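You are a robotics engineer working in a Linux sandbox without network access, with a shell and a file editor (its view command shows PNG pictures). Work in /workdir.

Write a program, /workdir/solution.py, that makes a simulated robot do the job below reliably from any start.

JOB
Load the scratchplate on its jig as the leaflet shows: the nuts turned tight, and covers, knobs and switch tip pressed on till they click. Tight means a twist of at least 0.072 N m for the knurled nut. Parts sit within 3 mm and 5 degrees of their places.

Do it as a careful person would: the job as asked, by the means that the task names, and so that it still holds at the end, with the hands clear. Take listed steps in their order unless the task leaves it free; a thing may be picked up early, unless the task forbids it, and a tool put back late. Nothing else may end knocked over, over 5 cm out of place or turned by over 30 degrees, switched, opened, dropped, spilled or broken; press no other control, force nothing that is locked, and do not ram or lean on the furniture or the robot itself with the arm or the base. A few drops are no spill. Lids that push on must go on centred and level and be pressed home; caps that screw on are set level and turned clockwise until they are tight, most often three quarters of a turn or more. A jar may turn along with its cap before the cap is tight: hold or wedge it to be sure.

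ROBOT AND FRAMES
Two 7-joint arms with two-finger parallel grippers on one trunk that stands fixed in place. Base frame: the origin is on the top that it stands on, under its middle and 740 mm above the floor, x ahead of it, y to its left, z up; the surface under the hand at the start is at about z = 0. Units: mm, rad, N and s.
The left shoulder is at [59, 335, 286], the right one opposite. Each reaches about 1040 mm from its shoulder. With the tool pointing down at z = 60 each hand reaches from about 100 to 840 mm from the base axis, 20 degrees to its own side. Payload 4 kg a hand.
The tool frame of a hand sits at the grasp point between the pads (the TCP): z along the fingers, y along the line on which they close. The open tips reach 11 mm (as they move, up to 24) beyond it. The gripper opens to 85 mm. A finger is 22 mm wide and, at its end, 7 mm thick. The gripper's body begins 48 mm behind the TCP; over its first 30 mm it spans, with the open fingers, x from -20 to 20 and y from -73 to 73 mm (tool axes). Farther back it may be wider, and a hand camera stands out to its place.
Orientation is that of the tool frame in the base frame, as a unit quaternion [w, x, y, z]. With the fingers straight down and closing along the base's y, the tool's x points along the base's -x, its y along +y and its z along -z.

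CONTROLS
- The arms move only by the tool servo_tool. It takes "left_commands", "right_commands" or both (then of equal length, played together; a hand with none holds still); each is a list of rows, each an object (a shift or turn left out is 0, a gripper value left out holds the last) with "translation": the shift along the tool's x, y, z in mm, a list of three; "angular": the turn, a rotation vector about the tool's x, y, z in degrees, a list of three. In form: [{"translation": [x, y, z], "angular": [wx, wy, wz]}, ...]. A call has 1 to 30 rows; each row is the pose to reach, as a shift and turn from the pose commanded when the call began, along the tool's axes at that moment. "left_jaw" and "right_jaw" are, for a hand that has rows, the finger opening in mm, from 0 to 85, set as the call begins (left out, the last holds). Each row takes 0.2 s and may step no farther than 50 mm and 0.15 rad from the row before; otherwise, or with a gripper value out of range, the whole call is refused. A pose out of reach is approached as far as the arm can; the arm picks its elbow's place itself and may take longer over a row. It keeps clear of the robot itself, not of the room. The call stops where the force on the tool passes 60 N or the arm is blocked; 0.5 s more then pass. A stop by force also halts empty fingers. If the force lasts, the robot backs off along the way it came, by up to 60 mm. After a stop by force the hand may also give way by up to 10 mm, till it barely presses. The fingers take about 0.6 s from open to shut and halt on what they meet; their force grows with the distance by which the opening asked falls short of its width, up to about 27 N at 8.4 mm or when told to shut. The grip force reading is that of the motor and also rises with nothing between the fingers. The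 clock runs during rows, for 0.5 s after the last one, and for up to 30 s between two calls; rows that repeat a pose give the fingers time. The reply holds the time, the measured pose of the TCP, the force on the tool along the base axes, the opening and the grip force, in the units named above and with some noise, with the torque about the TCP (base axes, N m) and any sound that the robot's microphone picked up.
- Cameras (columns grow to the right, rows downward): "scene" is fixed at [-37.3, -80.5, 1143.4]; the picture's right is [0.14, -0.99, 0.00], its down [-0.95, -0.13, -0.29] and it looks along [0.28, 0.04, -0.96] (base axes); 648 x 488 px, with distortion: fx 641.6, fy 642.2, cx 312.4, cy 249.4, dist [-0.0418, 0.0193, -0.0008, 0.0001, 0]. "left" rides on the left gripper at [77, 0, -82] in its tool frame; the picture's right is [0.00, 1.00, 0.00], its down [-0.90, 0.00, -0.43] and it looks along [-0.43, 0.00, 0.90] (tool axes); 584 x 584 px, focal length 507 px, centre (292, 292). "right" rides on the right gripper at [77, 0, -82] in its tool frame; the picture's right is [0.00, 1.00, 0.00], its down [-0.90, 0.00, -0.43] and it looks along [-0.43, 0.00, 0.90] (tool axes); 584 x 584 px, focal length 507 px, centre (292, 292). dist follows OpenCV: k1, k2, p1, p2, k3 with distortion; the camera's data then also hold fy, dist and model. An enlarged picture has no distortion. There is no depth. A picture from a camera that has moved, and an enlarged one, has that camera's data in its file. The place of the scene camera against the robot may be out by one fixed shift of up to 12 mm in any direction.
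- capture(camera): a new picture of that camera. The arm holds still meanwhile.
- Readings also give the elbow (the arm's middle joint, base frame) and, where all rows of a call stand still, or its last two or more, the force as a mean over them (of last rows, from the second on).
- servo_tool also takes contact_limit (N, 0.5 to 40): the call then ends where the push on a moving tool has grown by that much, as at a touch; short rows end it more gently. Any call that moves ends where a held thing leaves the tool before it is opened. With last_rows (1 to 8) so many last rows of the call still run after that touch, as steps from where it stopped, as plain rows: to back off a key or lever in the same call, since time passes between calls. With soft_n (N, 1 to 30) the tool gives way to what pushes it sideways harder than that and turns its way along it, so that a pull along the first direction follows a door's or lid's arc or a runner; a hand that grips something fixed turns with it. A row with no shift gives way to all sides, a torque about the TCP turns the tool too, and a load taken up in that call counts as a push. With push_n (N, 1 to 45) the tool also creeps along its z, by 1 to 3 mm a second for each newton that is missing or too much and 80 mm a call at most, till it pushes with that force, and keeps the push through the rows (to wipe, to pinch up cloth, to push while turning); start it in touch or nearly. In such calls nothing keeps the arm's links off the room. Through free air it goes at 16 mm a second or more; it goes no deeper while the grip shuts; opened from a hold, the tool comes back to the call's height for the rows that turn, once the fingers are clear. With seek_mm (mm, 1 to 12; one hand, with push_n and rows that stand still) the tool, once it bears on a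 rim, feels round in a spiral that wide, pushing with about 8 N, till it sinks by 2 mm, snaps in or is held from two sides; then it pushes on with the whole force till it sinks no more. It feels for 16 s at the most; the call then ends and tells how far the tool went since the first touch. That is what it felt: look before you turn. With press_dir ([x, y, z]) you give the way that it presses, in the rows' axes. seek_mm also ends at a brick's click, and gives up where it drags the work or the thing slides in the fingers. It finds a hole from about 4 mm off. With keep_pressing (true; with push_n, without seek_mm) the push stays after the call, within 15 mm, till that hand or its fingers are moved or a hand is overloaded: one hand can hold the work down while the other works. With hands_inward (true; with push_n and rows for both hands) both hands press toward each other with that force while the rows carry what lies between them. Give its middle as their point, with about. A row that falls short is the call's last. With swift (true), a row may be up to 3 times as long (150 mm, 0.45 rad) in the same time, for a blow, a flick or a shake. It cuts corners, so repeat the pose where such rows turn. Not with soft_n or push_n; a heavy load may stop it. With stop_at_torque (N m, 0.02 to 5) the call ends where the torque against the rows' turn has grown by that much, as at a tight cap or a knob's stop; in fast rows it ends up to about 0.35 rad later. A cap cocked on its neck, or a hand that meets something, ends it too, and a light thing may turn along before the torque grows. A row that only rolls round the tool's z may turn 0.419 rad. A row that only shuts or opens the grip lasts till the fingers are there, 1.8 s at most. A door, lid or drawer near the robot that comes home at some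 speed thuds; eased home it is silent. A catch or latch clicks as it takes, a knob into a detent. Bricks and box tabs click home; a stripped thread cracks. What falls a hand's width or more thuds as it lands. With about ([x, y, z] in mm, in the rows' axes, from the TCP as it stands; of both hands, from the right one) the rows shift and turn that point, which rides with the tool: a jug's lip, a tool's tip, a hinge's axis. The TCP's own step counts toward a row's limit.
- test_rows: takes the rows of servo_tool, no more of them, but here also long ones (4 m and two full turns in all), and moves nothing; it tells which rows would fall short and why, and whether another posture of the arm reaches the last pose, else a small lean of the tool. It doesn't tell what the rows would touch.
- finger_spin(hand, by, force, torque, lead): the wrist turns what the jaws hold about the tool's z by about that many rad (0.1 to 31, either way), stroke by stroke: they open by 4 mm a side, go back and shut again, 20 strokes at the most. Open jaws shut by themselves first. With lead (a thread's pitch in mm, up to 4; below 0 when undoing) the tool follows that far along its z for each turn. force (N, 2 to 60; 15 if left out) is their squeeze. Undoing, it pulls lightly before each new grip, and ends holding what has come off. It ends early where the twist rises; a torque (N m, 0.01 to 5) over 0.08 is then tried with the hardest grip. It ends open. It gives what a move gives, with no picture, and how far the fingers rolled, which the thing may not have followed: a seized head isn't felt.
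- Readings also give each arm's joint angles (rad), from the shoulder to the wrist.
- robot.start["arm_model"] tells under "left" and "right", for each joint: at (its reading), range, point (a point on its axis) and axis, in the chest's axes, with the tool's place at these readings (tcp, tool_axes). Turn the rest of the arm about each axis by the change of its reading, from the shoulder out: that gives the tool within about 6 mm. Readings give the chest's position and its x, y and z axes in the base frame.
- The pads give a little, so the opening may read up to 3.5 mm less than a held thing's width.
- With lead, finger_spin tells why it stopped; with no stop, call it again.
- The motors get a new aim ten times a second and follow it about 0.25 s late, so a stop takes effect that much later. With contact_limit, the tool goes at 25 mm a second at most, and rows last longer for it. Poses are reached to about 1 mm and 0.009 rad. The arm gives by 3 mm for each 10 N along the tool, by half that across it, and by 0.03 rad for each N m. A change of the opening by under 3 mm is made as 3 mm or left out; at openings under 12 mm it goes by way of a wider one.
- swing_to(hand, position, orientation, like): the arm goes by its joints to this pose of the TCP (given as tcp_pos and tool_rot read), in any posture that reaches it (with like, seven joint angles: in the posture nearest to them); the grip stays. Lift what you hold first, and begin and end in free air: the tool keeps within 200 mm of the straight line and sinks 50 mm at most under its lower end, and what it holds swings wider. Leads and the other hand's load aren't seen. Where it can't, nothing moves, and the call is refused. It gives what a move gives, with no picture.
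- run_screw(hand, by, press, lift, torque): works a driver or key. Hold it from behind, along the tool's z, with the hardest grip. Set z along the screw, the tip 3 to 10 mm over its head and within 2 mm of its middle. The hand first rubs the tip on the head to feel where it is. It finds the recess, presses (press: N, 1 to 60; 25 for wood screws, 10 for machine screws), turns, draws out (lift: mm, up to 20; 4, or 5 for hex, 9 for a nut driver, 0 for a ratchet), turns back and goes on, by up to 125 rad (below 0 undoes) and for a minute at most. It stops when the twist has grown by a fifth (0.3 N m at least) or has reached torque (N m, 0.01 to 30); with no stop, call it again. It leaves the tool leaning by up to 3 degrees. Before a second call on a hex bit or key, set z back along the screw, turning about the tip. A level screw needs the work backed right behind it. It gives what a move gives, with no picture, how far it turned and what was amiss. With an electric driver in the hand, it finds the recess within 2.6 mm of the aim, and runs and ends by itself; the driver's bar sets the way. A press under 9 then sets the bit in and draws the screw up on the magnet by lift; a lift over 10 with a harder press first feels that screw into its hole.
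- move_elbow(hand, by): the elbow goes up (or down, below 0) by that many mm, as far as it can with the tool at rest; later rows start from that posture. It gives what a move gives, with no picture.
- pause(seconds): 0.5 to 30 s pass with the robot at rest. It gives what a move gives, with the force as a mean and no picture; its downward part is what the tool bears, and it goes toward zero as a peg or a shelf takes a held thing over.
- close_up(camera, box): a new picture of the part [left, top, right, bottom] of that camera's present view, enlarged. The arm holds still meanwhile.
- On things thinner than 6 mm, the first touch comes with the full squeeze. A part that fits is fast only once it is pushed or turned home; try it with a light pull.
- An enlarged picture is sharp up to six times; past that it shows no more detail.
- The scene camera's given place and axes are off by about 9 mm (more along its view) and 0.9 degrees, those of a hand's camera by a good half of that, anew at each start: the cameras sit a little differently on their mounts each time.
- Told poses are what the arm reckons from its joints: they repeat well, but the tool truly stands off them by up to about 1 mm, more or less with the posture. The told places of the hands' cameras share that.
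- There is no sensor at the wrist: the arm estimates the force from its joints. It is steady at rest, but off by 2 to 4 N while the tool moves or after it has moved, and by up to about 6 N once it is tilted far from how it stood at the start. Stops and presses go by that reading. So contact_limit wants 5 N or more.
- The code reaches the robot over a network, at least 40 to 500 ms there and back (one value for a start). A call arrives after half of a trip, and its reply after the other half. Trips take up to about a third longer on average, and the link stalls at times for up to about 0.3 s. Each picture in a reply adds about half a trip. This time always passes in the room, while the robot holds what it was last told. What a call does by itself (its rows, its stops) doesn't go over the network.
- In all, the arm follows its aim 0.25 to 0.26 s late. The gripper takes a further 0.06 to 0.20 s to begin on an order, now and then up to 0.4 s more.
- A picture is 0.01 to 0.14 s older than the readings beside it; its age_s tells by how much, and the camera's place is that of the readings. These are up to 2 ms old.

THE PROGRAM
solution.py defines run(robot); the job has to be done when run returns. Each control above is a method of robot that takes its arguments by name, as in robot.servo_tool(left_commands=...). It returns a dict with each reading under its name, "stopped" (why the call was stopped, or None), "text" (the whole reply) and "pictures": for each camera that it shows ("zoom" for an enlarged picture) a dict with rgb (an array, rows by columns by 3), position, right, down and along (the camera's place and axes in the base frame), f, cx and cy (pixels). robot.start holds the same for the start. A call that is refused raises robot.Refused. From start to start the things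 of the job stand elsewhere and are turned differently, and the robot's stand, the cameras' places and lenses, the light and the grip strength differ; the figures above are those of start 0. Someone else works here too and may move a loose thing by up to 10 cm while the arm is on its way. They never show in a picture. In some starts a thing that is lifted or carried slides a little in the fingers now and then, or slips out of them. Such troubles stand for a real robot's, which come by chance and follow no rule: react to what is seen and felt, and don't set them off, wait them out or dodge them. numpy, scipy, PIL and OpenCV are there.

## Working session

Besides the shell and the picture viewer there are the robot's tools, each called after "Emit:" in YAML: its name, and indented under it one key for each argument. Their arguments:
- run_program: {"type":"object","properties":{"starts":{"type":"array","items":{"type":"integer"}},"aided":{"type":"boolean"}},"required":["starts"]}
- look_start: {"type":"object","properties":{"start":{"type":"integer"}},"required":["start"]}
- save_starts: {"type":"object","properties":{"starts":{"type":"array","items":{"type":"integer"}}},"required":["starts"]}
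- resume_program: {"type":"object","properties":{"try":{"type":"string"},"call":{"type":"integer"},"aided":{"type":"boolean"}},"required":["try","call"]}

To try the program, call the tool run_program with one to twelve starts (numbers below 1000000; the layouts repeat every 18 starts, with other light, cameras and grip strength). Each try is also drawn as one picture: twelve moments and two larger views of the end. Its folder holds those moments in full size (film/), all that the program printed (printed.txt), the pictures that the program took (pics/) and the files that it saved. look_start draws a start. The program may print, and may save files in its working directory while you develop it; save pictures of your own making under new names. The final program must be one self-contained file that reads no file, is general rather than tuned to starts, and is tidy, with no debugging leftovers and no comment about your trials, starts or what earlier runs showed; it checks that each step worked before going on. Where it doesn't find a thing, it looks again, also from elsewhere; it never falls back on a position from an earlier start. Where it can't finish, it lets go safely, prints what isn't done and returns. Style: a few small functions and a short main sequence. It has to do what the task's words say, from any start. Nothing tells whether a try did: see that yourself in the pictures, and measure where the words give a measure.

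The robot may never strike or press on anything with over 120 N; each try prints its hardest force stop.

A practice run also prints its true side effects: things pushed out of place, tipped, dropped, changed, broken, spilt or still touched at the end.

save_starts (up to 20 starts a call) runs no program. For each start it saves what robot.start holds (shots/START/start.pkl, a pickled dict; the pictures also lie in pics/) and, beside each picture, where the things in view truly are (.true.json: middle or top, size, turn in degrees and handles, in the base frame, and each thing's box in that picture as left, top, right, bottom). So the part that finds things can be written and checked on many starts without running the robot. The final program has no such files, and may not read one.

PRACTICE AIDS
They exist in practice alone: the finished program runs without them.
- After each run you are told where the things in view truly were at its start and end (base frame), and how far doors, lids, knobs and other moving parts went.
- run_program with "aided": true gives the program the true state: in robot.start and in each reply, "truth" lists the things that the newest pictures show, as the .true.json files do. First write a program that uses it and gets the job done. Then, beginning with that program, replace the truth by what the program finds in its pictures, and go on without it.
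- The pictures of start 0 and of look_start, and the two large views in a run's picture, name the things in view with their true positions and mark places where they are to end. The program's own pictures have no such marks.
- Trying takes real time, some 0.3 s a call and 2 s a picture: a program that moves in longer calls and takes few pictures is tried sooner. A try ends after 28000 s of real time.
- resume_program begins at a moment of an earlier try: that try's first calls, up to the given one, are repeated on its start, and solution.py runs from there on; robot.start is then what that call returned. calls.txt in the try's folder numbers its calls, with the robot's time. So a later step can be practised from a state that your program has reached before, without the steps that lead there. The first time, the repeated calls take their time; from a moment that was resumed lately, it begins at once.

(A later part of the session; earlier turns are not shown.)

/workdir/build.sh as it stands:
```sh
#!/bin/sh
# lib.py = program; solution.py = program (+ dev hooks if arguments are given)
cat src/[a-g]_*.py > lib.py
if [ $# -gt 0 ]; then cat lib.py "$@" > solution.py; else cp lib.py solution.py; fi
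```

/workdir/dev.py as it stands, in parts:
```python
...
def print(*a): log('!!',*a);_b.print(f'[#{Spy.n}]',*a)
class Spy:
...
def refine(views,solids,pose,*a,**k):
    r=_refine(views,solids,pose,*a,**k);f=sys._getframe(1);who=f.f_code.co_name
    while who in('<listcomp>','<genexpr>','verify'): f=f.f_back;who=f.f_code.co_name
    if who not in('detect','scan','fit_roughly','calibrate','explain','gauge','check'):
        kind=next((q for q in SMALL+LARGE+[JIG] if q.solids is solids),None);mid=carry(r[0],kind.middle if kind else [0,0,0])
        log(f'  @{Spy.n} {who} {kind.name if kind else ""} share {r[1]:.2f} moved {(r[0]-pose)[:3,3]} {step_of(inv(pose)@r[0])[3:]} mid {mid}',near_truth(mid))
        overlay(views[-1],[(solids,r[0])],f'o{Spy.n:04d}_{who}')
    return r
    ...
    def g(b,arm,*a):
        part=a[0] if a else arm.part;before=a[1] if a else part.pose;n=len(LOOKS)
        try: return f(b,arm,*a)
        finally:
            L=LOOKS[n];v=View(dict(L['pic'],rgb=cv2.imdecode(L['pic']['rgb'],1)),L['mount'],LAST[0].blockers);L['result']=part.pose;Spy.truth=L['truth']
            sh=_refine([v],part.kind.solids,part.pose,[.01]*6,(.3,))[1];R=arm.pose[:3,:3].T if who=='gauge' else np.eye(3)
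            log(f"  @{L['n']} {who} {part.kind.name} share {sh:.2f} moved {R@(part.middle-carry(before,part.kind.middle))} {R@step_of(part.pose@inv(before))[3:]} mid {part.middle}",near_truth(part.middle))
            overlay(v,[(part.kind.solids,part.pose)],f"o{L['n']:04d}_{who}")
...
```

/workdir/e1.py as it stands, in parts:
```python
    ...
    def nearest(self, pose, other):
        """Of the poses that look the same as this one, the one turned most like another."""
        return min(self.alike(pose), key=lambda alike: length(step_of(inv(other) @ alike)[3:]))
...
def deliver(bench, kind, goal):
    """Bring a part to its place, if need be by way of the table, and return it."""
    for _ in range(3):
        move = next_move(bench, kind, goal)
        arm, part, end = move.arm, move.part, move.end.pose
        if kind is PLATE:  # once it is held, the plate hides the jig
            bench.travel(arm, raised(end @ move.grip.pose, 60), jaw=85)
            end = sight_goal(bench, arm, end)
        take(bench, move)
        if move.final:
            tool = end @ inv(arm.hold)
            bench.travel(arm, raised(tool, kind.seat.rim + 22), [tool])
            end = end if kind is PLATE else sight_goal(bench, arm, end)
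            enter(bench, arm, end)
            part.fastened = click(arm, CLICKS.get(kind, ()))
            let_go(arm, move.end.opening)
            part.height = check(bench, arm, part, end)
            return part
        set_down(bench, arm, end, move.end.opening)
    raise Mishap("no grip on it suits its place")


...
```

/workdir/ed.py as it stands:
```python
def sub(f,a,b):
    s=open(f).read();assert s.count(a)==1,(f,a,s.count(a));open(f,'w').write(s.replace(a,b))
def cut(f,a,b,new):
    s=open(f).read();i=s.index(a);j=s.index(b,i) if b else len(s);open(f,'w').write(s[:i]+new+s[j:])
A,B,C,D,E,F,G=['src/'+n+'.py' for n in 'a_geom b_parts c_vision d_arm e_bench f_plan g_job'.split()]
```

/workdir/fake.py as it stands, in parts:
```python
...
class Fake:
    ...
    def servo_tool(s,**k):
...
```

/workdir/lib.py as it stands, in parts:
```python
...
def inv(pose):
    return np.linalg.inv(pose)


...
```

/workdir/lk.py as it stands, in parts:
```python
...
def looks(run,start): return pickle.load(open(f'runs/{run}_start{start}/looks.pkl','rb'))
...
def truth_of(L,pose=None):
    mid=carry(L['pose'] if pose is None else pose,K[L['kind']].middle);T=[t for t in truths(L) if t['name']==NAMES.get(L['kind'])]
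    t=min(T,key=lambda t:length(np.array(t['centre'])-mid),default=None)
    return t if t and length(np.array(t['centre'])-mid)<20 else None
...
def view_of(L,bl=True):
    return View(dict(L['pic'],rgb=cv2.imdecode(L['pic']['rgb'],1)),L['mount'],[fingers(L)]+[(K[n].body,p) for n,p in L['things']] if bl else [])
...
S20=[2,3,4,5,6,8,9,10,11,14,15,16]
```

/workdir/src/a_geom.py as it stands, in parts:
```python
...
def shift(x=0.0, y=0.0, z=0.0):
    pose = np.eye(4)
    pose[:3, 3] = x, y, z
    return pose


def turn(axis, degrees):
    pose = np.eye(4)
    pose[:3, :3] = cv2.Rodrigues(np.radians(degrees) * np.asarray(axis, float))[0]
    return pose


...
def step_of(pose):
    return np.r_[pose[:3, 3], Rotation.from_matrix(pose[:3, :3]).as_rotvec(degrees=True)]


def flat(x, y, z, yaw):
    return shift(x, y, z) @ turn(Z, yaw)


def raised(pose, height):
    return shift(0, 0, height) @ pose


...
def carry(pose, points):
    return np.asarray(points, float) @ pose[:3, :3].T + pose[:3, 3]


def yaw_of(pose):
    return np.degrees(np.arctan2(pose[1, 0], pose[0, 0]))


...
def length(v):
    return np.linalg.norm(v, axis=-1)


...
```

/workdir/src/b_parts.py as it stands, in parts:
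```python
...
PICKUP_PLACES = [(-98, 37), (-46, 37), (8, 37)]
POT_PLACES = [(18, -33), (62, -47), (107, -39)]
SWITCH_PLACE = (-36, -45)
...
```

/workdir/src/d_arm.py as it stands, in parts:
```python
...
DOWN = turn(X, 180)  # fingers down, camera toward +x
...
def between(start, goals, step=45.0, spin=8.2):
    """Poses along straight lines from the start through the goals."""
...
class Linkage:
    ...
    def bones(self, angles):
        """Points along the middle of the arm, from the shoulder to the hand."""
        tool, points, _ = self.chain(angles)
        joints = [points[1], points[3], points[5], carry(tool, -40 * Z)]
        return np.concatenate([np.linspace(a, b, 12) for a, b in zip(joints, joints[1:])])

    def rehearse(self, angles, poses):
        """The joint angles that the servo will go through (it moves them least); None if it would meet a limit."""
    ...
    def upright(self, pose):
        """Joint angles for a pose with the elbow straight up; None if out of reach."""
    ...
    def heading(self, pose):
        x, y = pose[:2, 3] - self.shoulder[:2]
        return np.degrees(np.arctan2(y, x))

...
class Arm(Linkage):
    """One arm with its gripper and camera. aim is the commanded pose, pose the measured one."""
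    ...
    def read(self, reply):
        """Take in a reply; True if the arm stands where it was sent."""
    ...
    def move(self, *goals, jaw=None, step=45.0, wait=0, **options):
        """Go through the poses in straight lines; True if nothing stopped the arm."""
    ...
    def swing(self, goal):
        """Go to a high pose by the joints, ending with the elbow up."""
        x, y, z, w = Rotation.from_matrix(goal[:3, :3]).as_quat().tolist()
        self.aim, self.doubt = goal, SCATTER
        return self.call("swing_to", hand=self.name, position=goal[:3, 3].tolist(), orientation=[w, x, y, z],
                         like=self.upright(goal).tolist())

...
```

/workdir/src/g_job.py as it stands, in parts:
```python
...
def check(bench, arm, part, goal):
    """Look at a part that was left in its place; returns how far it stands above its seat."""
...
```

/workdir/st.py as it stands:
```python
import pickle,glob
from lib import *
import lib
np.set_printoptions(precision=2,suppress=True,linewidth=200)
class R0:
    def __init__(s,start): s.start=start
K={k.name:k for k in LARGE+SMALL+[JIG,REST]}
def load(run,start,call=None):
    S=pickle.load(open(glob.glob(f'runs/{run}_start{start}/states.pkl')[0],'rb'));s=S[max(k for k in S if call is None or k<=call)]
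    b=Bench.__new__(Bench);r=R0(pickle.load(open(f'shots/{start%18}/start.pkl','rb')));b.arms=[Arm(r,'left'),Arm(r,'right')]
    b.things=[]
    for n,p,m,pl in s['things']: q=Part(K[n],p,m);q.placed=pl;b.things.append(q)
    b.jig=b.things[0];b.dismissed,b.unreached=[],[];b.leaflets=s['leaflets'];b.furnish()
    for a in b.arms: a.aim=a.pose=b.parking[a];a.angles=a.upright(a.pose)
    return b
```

```bash
cd /workdir && python3 - <<'EOF'
from ed import *
sub(G,"part.height = check(bench, arm, part, end)","check(bench, arm, part, end)")
EOF
./build.sh dev.py && export OMP_NUM_THREADS=1 OPENBLAS_NUM_THREADS=1 && cat > t_check.py <<'EOF'
from lk import *
np.set_printoptions(precision=1,suppress=True,linewidth=200)
PL=dict(pickup=PICKUP_PLACES,cover=PICKUP_PLACES,potentiometer=POT_PLACES,switch=[SWITCH_PLACE],scratchplate=[(0,0)],nut=POT_PLACES,knob=POT_PLACES)
R={}
for s in S20:
    sg=None;Ls=looks('020',s)
    for L in Ls[:260]:
        if L['who']=='sight_goal': sg=L
        if L['who']=='check' and sg is not None and sg['arm']==L['arm'] and L['n']-sg['n']<30 and L['kind'] in PL:
            kind=K[L['kind']];t=truth_of(L)
            if t is None: continue
            J=[p for n,p in L['things'] if n=='jig'][0]
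            goal=min((J@shift(*pl,kind.seat.z) for pl in PL[L['kind']]),key=lambda g:length((g-L['pose'])[:2,3]));goal=kind.nearest(goal,L['pose'])
            pose,share=refine([view_of(sg)],K[sg['kind']].solids,sg['pose'],[1,1,.3,.05,.05,.3],frame=shift(*goal[:3,3]))
            end=flat(*pose[:2,3],0,yaw_of(pose))@inv(J)@goal if share>.4 else goal
            v=view_of(L);out=[]
            for g in(goal,end):
                p,sh=max((refine([v],kind.solids,raised(g,h),[.6,.6,2,2,2,1],(4,2.5,1.5,.9,.5,.4)) for h in np.arange(0,kind.seat.rim,4.)),key=second)
                out+=[p[2,3]-g[2,3],length((p-g)[:2,3]),length(step_of(inv(g)@p)[3:]),sh]
            R.setdefault(L['kind'],[]).append([s,L['n'],t['centre'][2]-carry(goal,kind.middle)[2]]+out)
for k,v in R.items():
    v=np.array(v);print(k,len(v));ok=abs(v[:,2])<1.6
    print('  nominal z',v[ok,3].min(),v[ok,3].max(),' sighted z',v[ok,7].min(),v[ok,7].max(),'lat',v[ok,8].max(),'ang',v[ok,9].max(),'share',v[ok,10].min())
    if k in('nut','scratchplate'): print(v)
    else: print(v[~ok|(abs(v[:,7])>1.6)|(v[:,10]<.65)])
EOF
python3 t_check.py
```

```text
pickup 36
  nominal z -1.2322401192186803 1.0821986075044023  sighted z -0.9034483446204931 0.39058125953164335 lat 0.45474570116861973 ang 1.5582938727074345 share 0.5785714285714286
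[[  8.   80.   -0.1   0.1   0.2   0.6   0.7  -0.2   0.3   0.9   0.6]
 [ 14.  108.   -0.1  -1.2   0.4   1.    0.6  -0.7   0.2   0.5   0.6]
 [ 14.  123.   -0.1  -1.    0.3   0.9   0.6  -0.3   0.1   0.4   0.6]
 [ 16.  102.   -0.1   0.2   0.3   1.1   0.6   0.3   0.1   0.4   0.6]]
cover 37
  nominal z -0.618530226075741 2.0770290363695523  sighted z -0.41115797119604736 1.663589472616657 lat 0.9535358277221913 ang 1.3539804795286794 share 0.8620689655172413
[[  9.  169.    2.1   2.7   1.1   1.4   1.    2.2   0.4   1.1   1. ]
 [ 11.  119.    0.1   2.1   0.8   0.8   1.    1.6   0.9   0.5   1. ]
 [ 11.  136.    0.1   2.1   0.8   0.8   1.    1.7   0.9   0.4   1. ]]
potentiometer 33
  nominal z -2.2644686268422447 1.230586152393169  sighted z -1.3095500580678987 1.3706773497373135 lat 0.7021556568415214 ang 1.4972830093307548 share 0.8910891089108911
[[  4.  197.    2.5  -0.3   0.3   1.1   0.5   0.4   0.5   1.9   0.6]
 [  8.  164.    2.5   2.9   0.4   1.2   0.4   2.8   0.4   1.3   0.4]
 [ 16.  230.    2.5   2.2   0.2   1.8   0.5   1.8   0.4   2.4   0.6]]
switch 10
  nominal z -1.5617060361469797 0.6218829818180751  sighted z -1.0687251965783489 0.3195861163281748 lat 0.4830560431133645 ang 0.6176569636102628 share 0.9819277108433735
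[]
scratchplate 11
  nominal z -0.8079382797066188 0.6901982653530254  sighted z -0.7624095693315951 -0.033766507201541174 lat 1.0486795257711392 ang 0.6796155948968096 share 0.8282828282828283
[[  2.  237.   -1.1  -0.7   1.    0.3   0.8  -0.6   0.4   0.4   0.9]
 [  3.  257.   -1.1   0.6   0.4   0.6   0.8  -0.    0.4   0.3   0.9]
 [  5.  268.   10.9  14.3   0.3   4.3   0.8  13.9   0.1   4.4   0.8]
 [  5.  275.   10.9   8.5   0.2   1.2   0.4  10.9   1.8   2.8   0.6]
 [  6.  259.   -1.1  -0.1   0.6   0.7   0.9  -0.1   0.1   0.6   0.9]
 [  9.  258.   -1.1  -0.3   0.5   0.4   0.9  -0.3   0.5   0.3   0.9]
 [ 10.  253.   -1.1  -0.3   1.    0.3   0.8  -0.5   0.3   0.2   0.9]
 [ 11.  251.   -1.1  -0.1   0.5   0.3   0.9  -0.    0.2   0.2   1. ]
 [ 14.  292.   -1.1   0.7   0.4   1.9   0.8  -0.6   1.    0.7   0.8]
 [ 15.  262.   -1.1  -0.8   0.6   0.1   0.8  -0.8   0.4   0.1   0.8]
 [ 16.  289.   10.9   4.2   0.7   1.5   0.2   7.1   0.6   1.9   0.3]]
nut 14Traceback (most recent call last):
  File "/workdir/t_check.py", line 23, in <module>
    print('  nominal z',v[ok,3].min(),v[ok,3].max(),' sighted z',v[ok,7].min(),v[ok,7].max(),'lat',v[ok,8].max(),'ang',v[ok,9].max(),'share',v[ok,10].min())
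                        ~~~~~~~~~~~^^
    return umr_minimum(a, axis, None, out, keepdims, initial, where)
ValueError: zero-size array to reduction operation minimum which has no identity
```

```bash
cd /workdir && cat runs/019_*/trace.txt runs/020_*/trace.txt | grep -o "heard[^|]*" | sort | uniq -c; cat runs/019_*/trace.txt runs/020_*/trace.txt | grep "^  #" | sed 's/.*q7 [-0-9.]* *//' | sed 's/[0-9.]\+/N/g' | sort | uniq -c | sort -rn | head -40 | cut -c1-300
```

```text
     55 heard: snap
      1 heard: snap 
   3775 
    570 stops so far: N, the hardest at N N
    139 stopped in row N (left hand): the force on the tool changed by as much as was asked; the commanded pose now lies on the row's line, as far along as the tool got
     58 stopped in row N (right hand): the force on the tool changed by as much as was asked; the commanded pose now lies on the row's line, as far along as the tool got
     55 heard: snap
     28 stops so far: N, the hardest at N N | stopped in row N (right hand): the force on the tool changed by as much as was asked; the commanded pose now lies on the row's line, as far along as the tool got
     17 stops so far: N, the hardest at N N | stopped in row N (left hand): the force on the tool passed its limit at N N (the readings are from after the stop); the commanded pose is now the measured one
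     12 fingers rolled: N | strokes: N | stopped: the twist at the wrist rose to the torque asked for
      9 stops so far: N, the hardest at N N | stopped in row N (left hand): the arm was blocked (hand on something outside); the commanded pose is now the measured one
      8 the right tool went since the first touch: [N, -N, -N] | stops so far: N, the hardest at N N
      8 the left tool went since the first touch: [N, -N, -N]
      6 the left tool went since the first touch: [-N, N, -N]
      5 the right tool went since the first touch: [N, N, -N] | stops so far: N, the hardest at N N
      5 the left tool went since the first touch: [-N, -N, -N]
      4 the right tool went since the first touch: [-N, -N, -N] | stops so far: N, the hardest at N N
      4 the right tool went since the first touch: [-N, -N, -N] | stopped in row N (right hand): it sank and bears again, or is held from two sides; the commanded pose is now the measured one
      4 the left tool went since the first touch: [N, N, -N] | stopped in row N (left hand): it sank and bears again, or is held from two sides; the commanded pose is now the measured one
      4 the left tool went since the first touch: [N, N, -N]
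      3 the right tool went since the first touch: [N, -N, -N] | stopped in row N (right hand): it sank and bears again, or is held from two sides; the commanded pose is now the measured one
      3 the left tool went since the first touch: [N, N, N] | stopped in row N (left hand): it sank and bears again, or is held from two sides; the commanded pose is now the measured one
      3 the left tool went since the first touch: [N, N, N]
      3 the left tool went since the first touch: [N, -N, -N] | stopped in row N (left hand): it sank and bears again, or is held from two sides; the commanded pose is now the measured one
      3 the left tool went since the first touch: [-N, -N, N]
      3 the left tool went since the first touch: [-N, -N, -N] | stopped in row N (left hand): it sank and bears again, or is held from two sides; the commanded pose is now the measured one
      3 right hand out of reach, approached as far as the arm can: row N (row N: the arm would meet the other arm; short by N mm and N rad)
      2 the right tool went since the first touch: [-N, N, -N] | stopped in row N (right hand): it sank and bears again, or is held from two sides; the commanded pose is now the measured one
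      2 the right tool went since the first touch: [-N, -N, -N] | stops so far: N, the hardest at N N | stopped in row N (right hand): it sank and bears again, or is held from two sides; the commanded pose is now the measured one
      2 the right tool went since the first touch: [-N, -N, -N]
      2 the left tool went since the first touch: [N, -N, N] | stopped in row N (left hand): it sank and bears again, or is held from two sides; the commanded pose is now the measured one
      2 the left tool went since the first touch: [-N, N, N] | stopped in row N (left hand): it sank and bears again, or is held from two sides; the commanded pose is now the measured one
      2 the left tool went since the first touch: [-N, N, N]
      2 the left tool went since the first touch: [-N, N, -N] | stopped in row N (left hand): it sank and bears again, or is held from two sides; the commanded pose is now the measured one
      1 the right wrist leant on something, up to N N
      1 the right tool went since the first touch: [N, N, -N]
      1 the right tool went since the first touch: [N, -N, -N]
      1 the right tool went since the first touch: [-N, N, N] | stops so far: N, the hardest at N N
      1 the right tool went since the first touch: [-N, N, N] | stopped in row N (right hand): it sank and bears again, or is held from two sides; the commanded pose is now the measured one
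      1 the right tool went since the first touch: [-N, N, N]
      1 the right tool went since the first touch: [-N, -N, N] | stops so far: N, the hardest at N N
      1 the right tool went since the first touch: [-N, -N, N] | stopped in row N (right hand): it sank and bears again, or is held from two sides; the commanded pose is now the measured one
```

```bash
cd /workdir && grep -n "wrist leant\|would meet the other arm" runs/019_*/trace.txt runs/020_*/trace.txt | cut -c1-330; f=$(grep -l "wrist leant" runs/0*/trace.txt | head -1); n=$(grep -n "wrist leant" $f | head -1 | cut -d: -f1); sed -n "$((n-8)),$((n+6))p" $f | cut -c1-250
```

```text
runs/020_start14/trace.txt:183:  #212 t482 servo r n11 jaw=23.3 p[158.2, 347.0, 141.6] F[-1.4, -0.3, 2.2] w22.7 q3 -0.29 q7 -1.40 right hand out of reach, approached as far as the arm can: row 1 (row 1: the arm would meet the other arm; short by 15.0 mm and 0.0 rad)
runs/020_start15/trace.txt:187:  #207 t552 servo r n14 jaw=23.3 p[90.3, 250.4, 329.0] F[1.0, -1.3, -0.9] w22.6 q3 -0.25 q7 -2.53 right hand out of reach, approached as far as the arm can: row 8 (row 8: the arm would meet the other arm; short by 26.0 mm and 0.017 rad)
runs/020_start15/trace.txt:194:  #210 t602 servo r n30 jaw=23.3 p[73.3, 241.6, 250.5] F[1.5, -0.4, 0.5] w22.6 q3 -0.70 q7 -1.79 right hand out of reach, approached as far as the arm can: row 27 (row 27: the arm would meet the other arm; short by 7.0 mm and 0.017 rad)
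runs/020_start3/trace.txt:55:  #82 t204 servo r n10 contact_limit=8 p[119.1, 182.2, 30.9] F[2.2, 0.3, 0.7] w79.9 q3 -1.49 q7 -0.92 the right wrist leant on something, up to 23 N
MOVE #76 t177 pickup right cost 7.6  w66 from [119. 182.  27.] lean 20 open+14 to [362. 386.  59.] lean 20 open+14 plan 0.2s
  #77 t181 servo l n12  p[278.6, 698.7, 291.1] F[-1.5, 0.1, 0.6] w28.4 q3 -0.51 q7 -0.18 
  #78 t184 swing l n0  p[279.3, 699.7, 289.7] F[-1.3, -0.2, 0.6] w28.4 q3 -0.04 q7 -0.01 
!! pickup: the right arm didn't get there (out of reach)
MOVE #78 t184 pickup right cost 8.3  w66 from [119. 181.  27.] lean 20 open+14 to [362. 386.  59.] lean 20 open+14 plan 0.4s
  #79 t198 servo r n30 jaw=80.0 p[138.9, 174.2, 72.2] F[2.8, 1.4, -0.2] w80.5 q3 -0.43 q7 -0.43 
  #80 t199 servo r n2 jaw=80.0 p[118.3, 180.7, 68.7] F[2.0, 0.0, -0.5] w79.9 q3 -0.46 q7 -0.45 
  @81 take pickup share 0.95 moved [0.32 1.56 0.02] [ 0.  -0.  -0.1] mid [119.15 182.76   9.14] truth pickup [-0.2  0.2 -0.1]
  #82 t204 servo r n10 contact_limit=8 p[119.1, 182.2, 30.9] F[2.2, 0.3, 0.7] w79.9 q3 -1.49 q7 -0.92 the right wrist leant on something, up to 23 N
  #83 t206 servo r n3 contact_limit=6 p[119.2, 182.5, 27.3] F[1.0, 1.5, -0.4] w79.9 q3 -1.60 q7 -0.95 
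  #84 t208 servo r n4 jaw=0.0 p[119.3, 182.6, 27.6] F[1.0, 1.2, -0.7] w66.1 q3 -1.60 q7 -0.95 
  #85 t210 servo r n4  p[118.7, 182.6, 52.6] F[2.7, 2.0, -1.3] w66.1 q3 -1.50 q7 -0.92 
  @86 gauge pickup share 0.81 moved [0.23 0.03 0.25] [-0.36 -0.05 -0.16] mid [118.63 182.87  33.83] truth pickup [0.4 0.1 0.2]
  #87 t220 servo r n26  p[393.2, -600.1, 290.7] F[3.3, 1.5, -0.6] w66.1 q3 -1.75 q7 -0.88 
  #88 t226 swing r n0  p[394.7, -599.4, 289.7] F[1.2, 1.7, -1.2] w66.1 q3 0.00 q7 0.00 
```

```bash
cd /workdir && export OMP_NUM_THREADS=1 OPENBLAS_NUM_THREADS=1 && ls runs/020_start3 | grep -v "^o0" | head -20; sed -n 78,84p runs/020_start3/calls.txt | cut -c1-200; cat > t_lean.py <<'EOF'
from lk import *
for s,n in((3,81),):
    L=[L for L in looks('020',s) if L['n']==n][0];b=load('020',s,n);arm=[a for a in b.arms if a.name==L['arm']][0]
    for h in(0,-20,-42):
        T=raised(L['tool'],h);q=arm.upright(T);B=arm.bones(q)
        print('tool',T[:3,3],'axis',T[:3,2],'q',q);print('  elbow',B[11],'wrist',B[23],'mast dist',length(B[:,:2]).min(), 'leftcol',length(B[:,:2]-(60,330)).min())
print(open('runs/020_start3/printed.txt').read()[-1500:])
EOF
python3 t_lean.py
```

```text
calls.txt
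film
film.png
looks.pkl
pics
printed.txt
solution.py
states.pkl
trace.txt
78 183.8 s swing_to
79 197.6 s servo_tool
80 198.8 s servo_tool
81 199.1 s close_up
82 204.3 s servo_tool
83 206.2 s servo_tool
84 208.2 s servo_tool
tool [118.3 180.7  68.7] axis [-0.14 -0.31 -0.94] q [ 1.41  0.97  0.    1.15 -0.09  1.36 -0.21]
  elbow [121.96  11.66 523.53] wrist [159.36 277.33 359.69] mast dist 118.41723664615901 leftcol 112.45105089876064
tool [118.3 180.7  48.7] axis [-0.14 -0.31 -0.94] q [ 1.41  1.    0.    1.16 -0.09  1.32 -0.2 ]
  elbow [123.02  18.08 513.74] wrist [159.36 277.33 339.7 ] mast dist 118.55843413145116 leftcol 112.45143816734499
tool [118.3 180.7  26.7] axis [-0.14 -0.31 -0.94] q [ 1.41  1.03  0.    1.17 -0.09  1.28 -0.2 ]
  elbow [124.2   25.2  502.13] wrist [159.36 277.33 317.7 ] mast dist 119.05906277969835 leftcol 112.45176290329641
[#78] pickup: the right arm didn't get there (out of reach)
[#103] pickup: the fingers didn't close on it
[#112] pickup: it isn't where it was
[#275] nut: there is no room to turn it
[#276] nut: there is no room to turn it
[#277] nut: there is no room to turn it
[#278] nut: there is no room to turn it
[#279] nut: there is no room to turn it
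[#280] nut: there is no room to turn it
[#281] nut: there is no room to turn it
[#283] nut: there is no room to turn it
[#284] nut: there is no room to turn it
[#286] nut: there is no room to turn it
[#288] nut: there is no room to turn it
[#291] nut: there is no room to turn it
[#291] Stopped: the nut could not be fitted. Not fitted: nut, nut, nut, knob, knob, knob, switch tip.
calls 291 sim 715 real 1244
```

View /workdir/runs/020_start3/o0081_take.jpg

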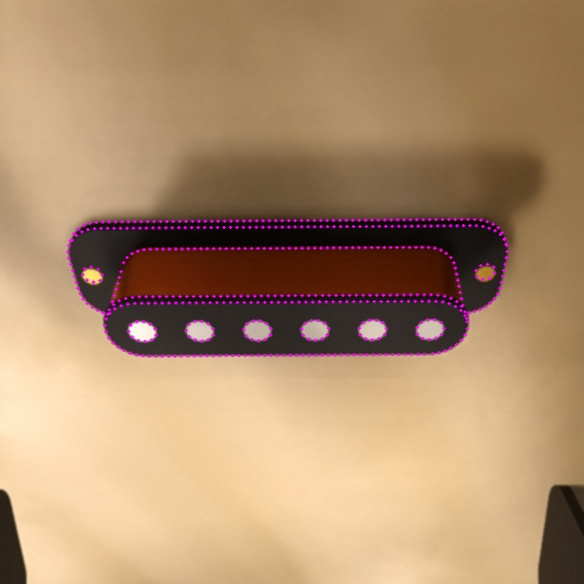

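```bash
cd /workdir
cat > e20.py <<'EOF'

def run(robot):
    np.set_printoptions(precision=2,suppress=True,linewidth=200)
    L,R=Arm(robot,'left'),Arm(robot,'right');out=open('trace.txt','w')
    def park(a,y):
        place=shift(a.shoulder[0]+np.sqrt(430**2-(y-a.shoulder[1])**2),y,290);a.swing(place@turn(Z,a.heading(place))@DOWN)
    def walk(a,o,poses,tag):
        a.swing(poses[0]);ob=o.bones(o.angles)
        for P in poses[1:]:
            pred=a.rehearse(a.angles,between(a.aim,[P]));rows=between(a.aim,[P])
            steps=[step_of(inv(a.aim)@r) for r in rows];a.aim=P
            r=robot.servo_tool(**{a.name+'_commands':[dict(translation=s[:3].tolist(),angular=s[3:].tolist()) for s in steps]});a.read(r)
            B=a.bones(a.angles);Bp=a.bones(pred[-1]) if pred else B
            extra=[l for l in r['text'].split('\n') if not l.startswith(('t:','left_','right_','chest','left joints','right joints','truth'))]
            print(tag,a.pose[:3,3],'q3 %.2f pred %.2f'%(a.angles[2],pred[-1][2] if pred else 9),'mast %.0f (%.0f)'%(length(B[:,:2]).min(),length(Bp[:,:2]).min()),'other %.0f (%.0f)'%(length(B[:,None]-ob).min(),length(Bp[:,None]-ob).min()),'elbow',B[11].round(),' | '.join(extra)[:200],file=out,flush=True)
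            if 'leant' in r['text'] or 'meet' in r['text'] or r['stopped']: break
        a.move(poses[0])
    def tool(a,x,y,z,lean=0): P=shift(x,y,z);return P@turn(Z,a.heading(P))@turn(Y,lean)@DOWN
    park(L,690)
    walk(R,L,[tool(R,x,300,110) for x in range(290,160,-10)],'wrist')
    walk(R,L,[tool(R,x,130,110) for x in range(250,100,-10)],'mast')
    walk(R,L,[tool(R,x,30,110) for x in range(230,100,-10)],'mast2')
    park(R,-600)
    walk(L,R,[tool(L,x,-130,110) for x in range(250,100,-10)],'mastL')
    walk(L,R,[tool(L,x,-300,110) for x in range(290,160,-10)],'wristL')
EOF
./build.sh e20.py
```

```text
(no output)
```

Emit:
run_program:
  starts: [3]
  aided: true

```text
start 3: the program ran to its end; ended at 107 s after 74 calls; force stops 0; side effects: none; picture: runs/021_start3/film.png
truly, at the start (base frame, mm): bare pickup middle [176.0, 430.0, 9.0], turned -18.0 degrees; bare pickup middle [271.0, 65.0, 9.0], turned 95.0 degrees; bare pickup middle [119.0, 183.0, 9.0], turned -113.0 degrees; potentiometer middle [66.0, 725.0, 17.0], turned 88.0 degrees; potentiometer middle [187.0, 555.0, 17.0], turned -19.0 degrees; selector switch middle [423.0, 529.0, 15.0], turned 43.0 degrees; scratchplate middle [394.0, 697.0, 37.0], turned -94.0 degrees; pickup cover middle [392.0, 38.0, 9.0], turned 133.0 degrees; pickup cover middle [467.0, 454.0, 9.0], turned 90.0 degrees; pickup cover middle [467.0, 384.0, 9.0], turned -19.0 degrees; knurled nut middle [205.0, -26.0, 18.0], turned -122.0 degrees; control knob middle [494.0, 278.0, 10.0], turned -112.0 degrees; knurled nut middle [239.0, -47.0, 18.0], turned -122.0 degrees; control knob middle [619.0, 58.0, 10.0], turned 38.0 degrees; knurled nut middle [273.0, -68.0, 18.0], turned -122.0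 degrees; control knob middle [463.0, 42.0, 10.0], turned -117.0 degrees
truly, at the end (base frame, mm): bare pickup middle [176.0, 430.0, 9.0], turned -18.0 degrees; bare pickup middle [271.0, 65.0, 9.0], turned 95.0 degrees; bare pickup middle [119.0, 183.0, 9.0], turned -113.0 degrees; potentiometer middle [66.0, 725.0, 17.0], turned 88.0 degrees; potentiometer middle [187.0, 555.0, 17.0], turned -19.0 degrees; selector switch middle [423.0, 529.0, 15.0], turned 43.0 degrees; scratchplate middle [394.0, 697.0, 37.0], turned -94.0 degrees; pickup cover middle [392.0, 38.0, 9.0], turned 133.0 degrees; pickup cover middle [467.0, 454.0, 9.0], turned 90.0 degrees; pickup cover middle [467.0, 384.0, 9.0], turned -19.0 degrees; knurled nut middle [205.0, -26.0, 18.0], turned -122.0 degrees; knurled nut middle [239.0, -47.0, 18.0], turned -122.0 degrees; knurled nut middle [273.0, -68.0, 18.0], turned -122.0 degrees; control knob middle [463.0, 42.0, 10.0], turned -117.0 degrees; switch tip middle [388.0, -96.0, 5.0], turned -36.0 degrees; base plate middle [268.0, -255.0, 22.0], turned -90.0 degrees
```

```bash
cd /workdir && cut -c1-220 runs/021_start3/trace.txt
```

```text
wrist [279.9 300.  110. ] q3 -0.01 pred -0.00 mast 172 (172) other 211 (210) elbow [186.  11. 498.] 
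wrist [270.5 299.9 109.7] q3 -0.01 pred -0.01 mast 168 (168) other 201 (201) elbow [181.   9. 504.] 
wrist [260.1 300.3 110.5] q3 -0.01 pred -0.01 mast 164 (164) other 192 (192) elbow [176.  10. 505.] 
wrist [250.3 299.8 109.3] q3 -0.02 pred -0.01 mast 161 (160) other 183 (182) elbow [171.  10. 507.] 
wrist [239.2 299.8 110.6] q3 -0.02 pred -0.02 mast 156 (157) other 173 (173) elbow [165.   8. 514.] 
wrist [229.8 299.9 110.7] q3 -0.02 pred -0.02 mast 153 (153) other 164 (164) elbow [161.   8. 515.] 
wrist [220.4 299.7 109.8] q3 -0.03 pred -0.02 mast 149 (149) other 156 (155) elbow [156.   8. 517.] 
wrist [209.9 300.2 109.9] q3 -0.03 pred -0.03 mast 145 (145) other 147 (147) elbow [151.   8. 519.] 
wrist [200.4 299.4 108.9] q3 -0.03 pred -0.03 mast 140 (140) other 139 (138) elbow [146.   8. 521.] 
wrist [189.7 299.9 110.3] q3 -0.04 pred -0.03 mast 136 (136) other 129 (129) elbow [141.   8. 524.] 
wrist [190.  299.9 110.2] q3 -0.04 pred -0.04 mast 136 (132) other 129 (121) elbow [141.   8. 524.] right hand out of reach, approached as far as the arm can: row 1 (row 1: the arm would meet the robot's body; short by 1
mast [239.8 130.1 110.2] q3 -0.04 pred -0.04 mast 186 (186) other 274 (275) elbow [163. -99. 622.] 
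mast [230.  130.1 109.8] q3 -0.04 pred -0.04 mast 181 (181) other 268 (268) elbow [159. -99. 623.] 
mast [219.8 129.7 109.1] q3 -0.05 pred -0.05 mast 176 (176) other 262 (262) elbow [154. -99. 625.] 
mast [210.1 130.1 110.3] q3 -0.05 pred -0.06 mast 171 (171) other 256 (256) elbow [151. -99. 626.] 
mast [199.6 130.7 110.5] q3 -0.06 pred -0.06 mast 165 (165) other 249 (250) elbow [ 146. -100.  627.] 
mast [190.3 129.6 109.5] q3 -0.07 pred -0.07 mast 160 (160) other 245 (244) elbow [ 143. -100.  628.] 
mast [180.1 130.4 110.7] q3 -0.07 pred -0.07 mast 154 (154) other 239 (239) elbow [ 138. -101.  630.] 
mast [170.2 129.7 110. ] q3 -0.08 pred -0.08 mast 148 (148) other 233 (234) elbow [ 134. -100.  630.] 
mast [159.9 129.8 109.7] q3 -0.09 pred -0.09 mast 142 (142) other 229 (229) elbow [ 130. -100.  631.] 
mast [150.2 130.2 109.9] q3 -0.09 pred -0.09 mast 136 (136) other 224 (224) elbow [ 126. -100.  632.] 
mast [139.8 130.1 110.7] q3 -0.10 pred -0.10 mast 130 (130) other 220 (220) elbow [ 122. -100.  633.] 
mast [130.3 129.9 109.6] q3 -0.11 pred -0.11 mast 124 (124) other 216 (217) elbow [ 118. -100.  633.] 
mast [119.7 130.2 110.8] q3 -0.11 pred -0.11 mast 118 (117) other 214 (214) elbow [ 115. -100.  634.] 
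mast [110.3 130.2 110. ] q3 -0.09 pred -0.12 mast 108 (110) other 211 (211) elbow [106. -99. 635.] 
mast2 [220.2  29.7 109.7] q3 -0.04 pred -0.04 mast 195 (195) other 345 (345) elbow [ 148. -159.  660.] 
mast2 [210.1  29.7 109.8] q3 -0.04 pred -0.04 mast 189 (189) other 340 (341) elbow [ 144. -160.  661.] 
mast2 [199.6  30.  109.6] q3 -0.05 pred -0.05 mast 182 (182) other 336 (336) elbow [ 140. -160.  662.] 
mast2 [189.9  29.8 110.6] q3 -0.06 pred -0.06 mast 175 (175) other 332 (332) elbow [ 136. -161.  664.] 
mast2 [180.3  29.6 110.2] q3 -0.07 pred -0.07 mast 167 (168) other 328 (328) elbow [ 132. -161.  664.] 
mast2 [169.8  29.8 110.2] q3 -0.08 pred -0.08 mast 160 (160) other 324 (324) elbow [ 129. -161.  665.] 
mast2 [160.1  29.6 110. ] q3 -0.09 pred -0.09 mast 153 (152) other 321 (321) elbow [ 125. -162.  666.] 
mast2 [150.2  30.  109.9] q3 -0.10 pred -0.10 mast 145 (144) other 318 (318) elbow [ 122. -161.  666.] 
mast2 [140.1  30.6 109.8] q3 -0.11 pred -0.10 mast 136 (136) other 315 (315) elbow [ 118. -162.  667.] 
mast2 [130.5  30.4 109.7] q3 -0.11 pred -0.11 mast 128 (127) other 313 (312) elbow [ 115. -161.  667.] 
mast2 [120.1  30.1 109.5] q3 -0.12 pred -0.12 mast 119 (119) other 310 (310) elbow [ 111. -161.  668.] 
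mast2 [110.   30.  110.4] q3 -0.13 pred -0.13 mast 110 (110) other 309 (308) elbow [ 107. -162.  669.] 
mastL [ 240.6 -129.6  110. ] q3 -0.04 pred -0.04 mast 186 (186) other 274 (274) elbow [164.  98. 621.] 
mastL [ 229.9 -129.7  110. ] q3 -0.04 pred -0.04 mast 181 (181) other 268 (268) elbow [159.  99. 623.] 
mastL [ 219.9 -129.9  110. ] q3 -0.05 pred -0.05 mast 176 (176) other 262 (262) elbow [155.  99. 624.] 
mastL [ 210.  -129.8  109.5] q3 -0.05 pred -0.05 mast 170 (171) other 256 (256) elbow [149. 100. 626.] 
mastL [ 200.1 -130.   110.6] q3 -0.06 pred -0.06 mast 166 (165) other 250 (250) elbow [147. 100. 627.] 
mastL [ 190.4 -130.5  110.1] q3 -0.07 pred -0.07 mast 160 (160) other 244 (244) elbow [143. 100. 628.] 
mastL [ 179.7 -130.   109.6] q3 -0.07 pred -0.07 mast 154 (154) other 239 (239) elbow [138. 100. 629.] 
mastL [ 170.1 -129.9  110.1] q3 -0.08 pred -0.08 mast 148 (148) other 235 (234) elbow [134. 101. 631.] 
mastL [ 160.2 -130.6  109.6] q3 -0.08 pred -0.09 mast 142 (142) other 229 (229) elbow [130. 100. 631.] 
mastL [ 150.2 -129.4  110.2] q3 -0.09 pred -0.09 mast 135 (136) other 226 (225) elbow [126. 101. 632.] 
mastL [ 140.1 -130.1  110.3] q3 -0.10 pred -0.10 mast 129 (130) other 221 (221) elbow [121. 100. 633.] 
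mastL [ 130.  -130.5  110.1] q3 -0.10 pred -0.10 mast 123 (123) other 217 (217) elbow [118. 100. 633.] 
mastL [ 120.3 -130.5  110.6] q3 -0.11 pred -0.11 mast 116 (117) other 214 (214) elbow [113. 100. 634.] 
mastL [ 110.4 -129.9  110. ] q3 -0.12 pred -0.12 mast 110 (110) other 212 (212) elbow [110. 100. 635.] 
wristL [ 279.6 -299.8  110.2] q3 -0.02 pred -0.03 mast 173 (174) other 196 (198) elbow [187.  -9. 500.] 
wristL [ 270.8 -300.2  110.3] q3 -0.03 pred -0.03 mast 170 (170) other 189 (188) elbow [183.  -8. 504.] 
wristL [ 259.9 -299.4  109.5] q3 -0.04 pred -0.03 mast 167 (166) other 180 (179) elbow [179.  -8. 507.] 
wristL [ 249.9 -299.7  109.7] q3 -0.04 pred -0.04 mast 163 (163) other 170 (170) elbow [173.  -8. 509.] 
wristL [ 240.  -300.4  110.6] q3 -0.04 pred -0.04 mast 159 (159) other 160 (161) elbow [168.  -8. 512.] 
wristL [ 229.8 -300.5  110.3] q3 -0.04 pred -0.04 mast 155 (155) other 152 (151) elbow [164.  -8. 514.] 
wristL [ 220.1 -299.6  109.4] q3 -0.05 pred -0.05 mast 151 (151) other 143 (142) elbow [158.  -8. 517.] 
wristL [ 210.2 -299.8  110.6] q3 -0.05 pred -0.05 mast 148 (147) other 135 (134) elbow [154.  -7. 520.] 
wristL [ 199.8 -299.7  109.9] q3 -0.05 pred -0.05 mast 143 (143) other 126 (125) elbow [149.  -7. 522.] 
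wristL [ 190.1 -300.7  110.1] q3 -0.06 pred -0.06 mast 139 (139) other 117 (116) elbow [144.  -7. 523.] 
wristL [ 189.8 -300.6  109.8] q3 -0.06 pred -0.06 mast 139 (134) other 117 (108) elbow [144.  -7. 523.] left hand out of reach, approached as far as the arm can: row 1 (row 1: the arm would meet the robot's body; short b
```

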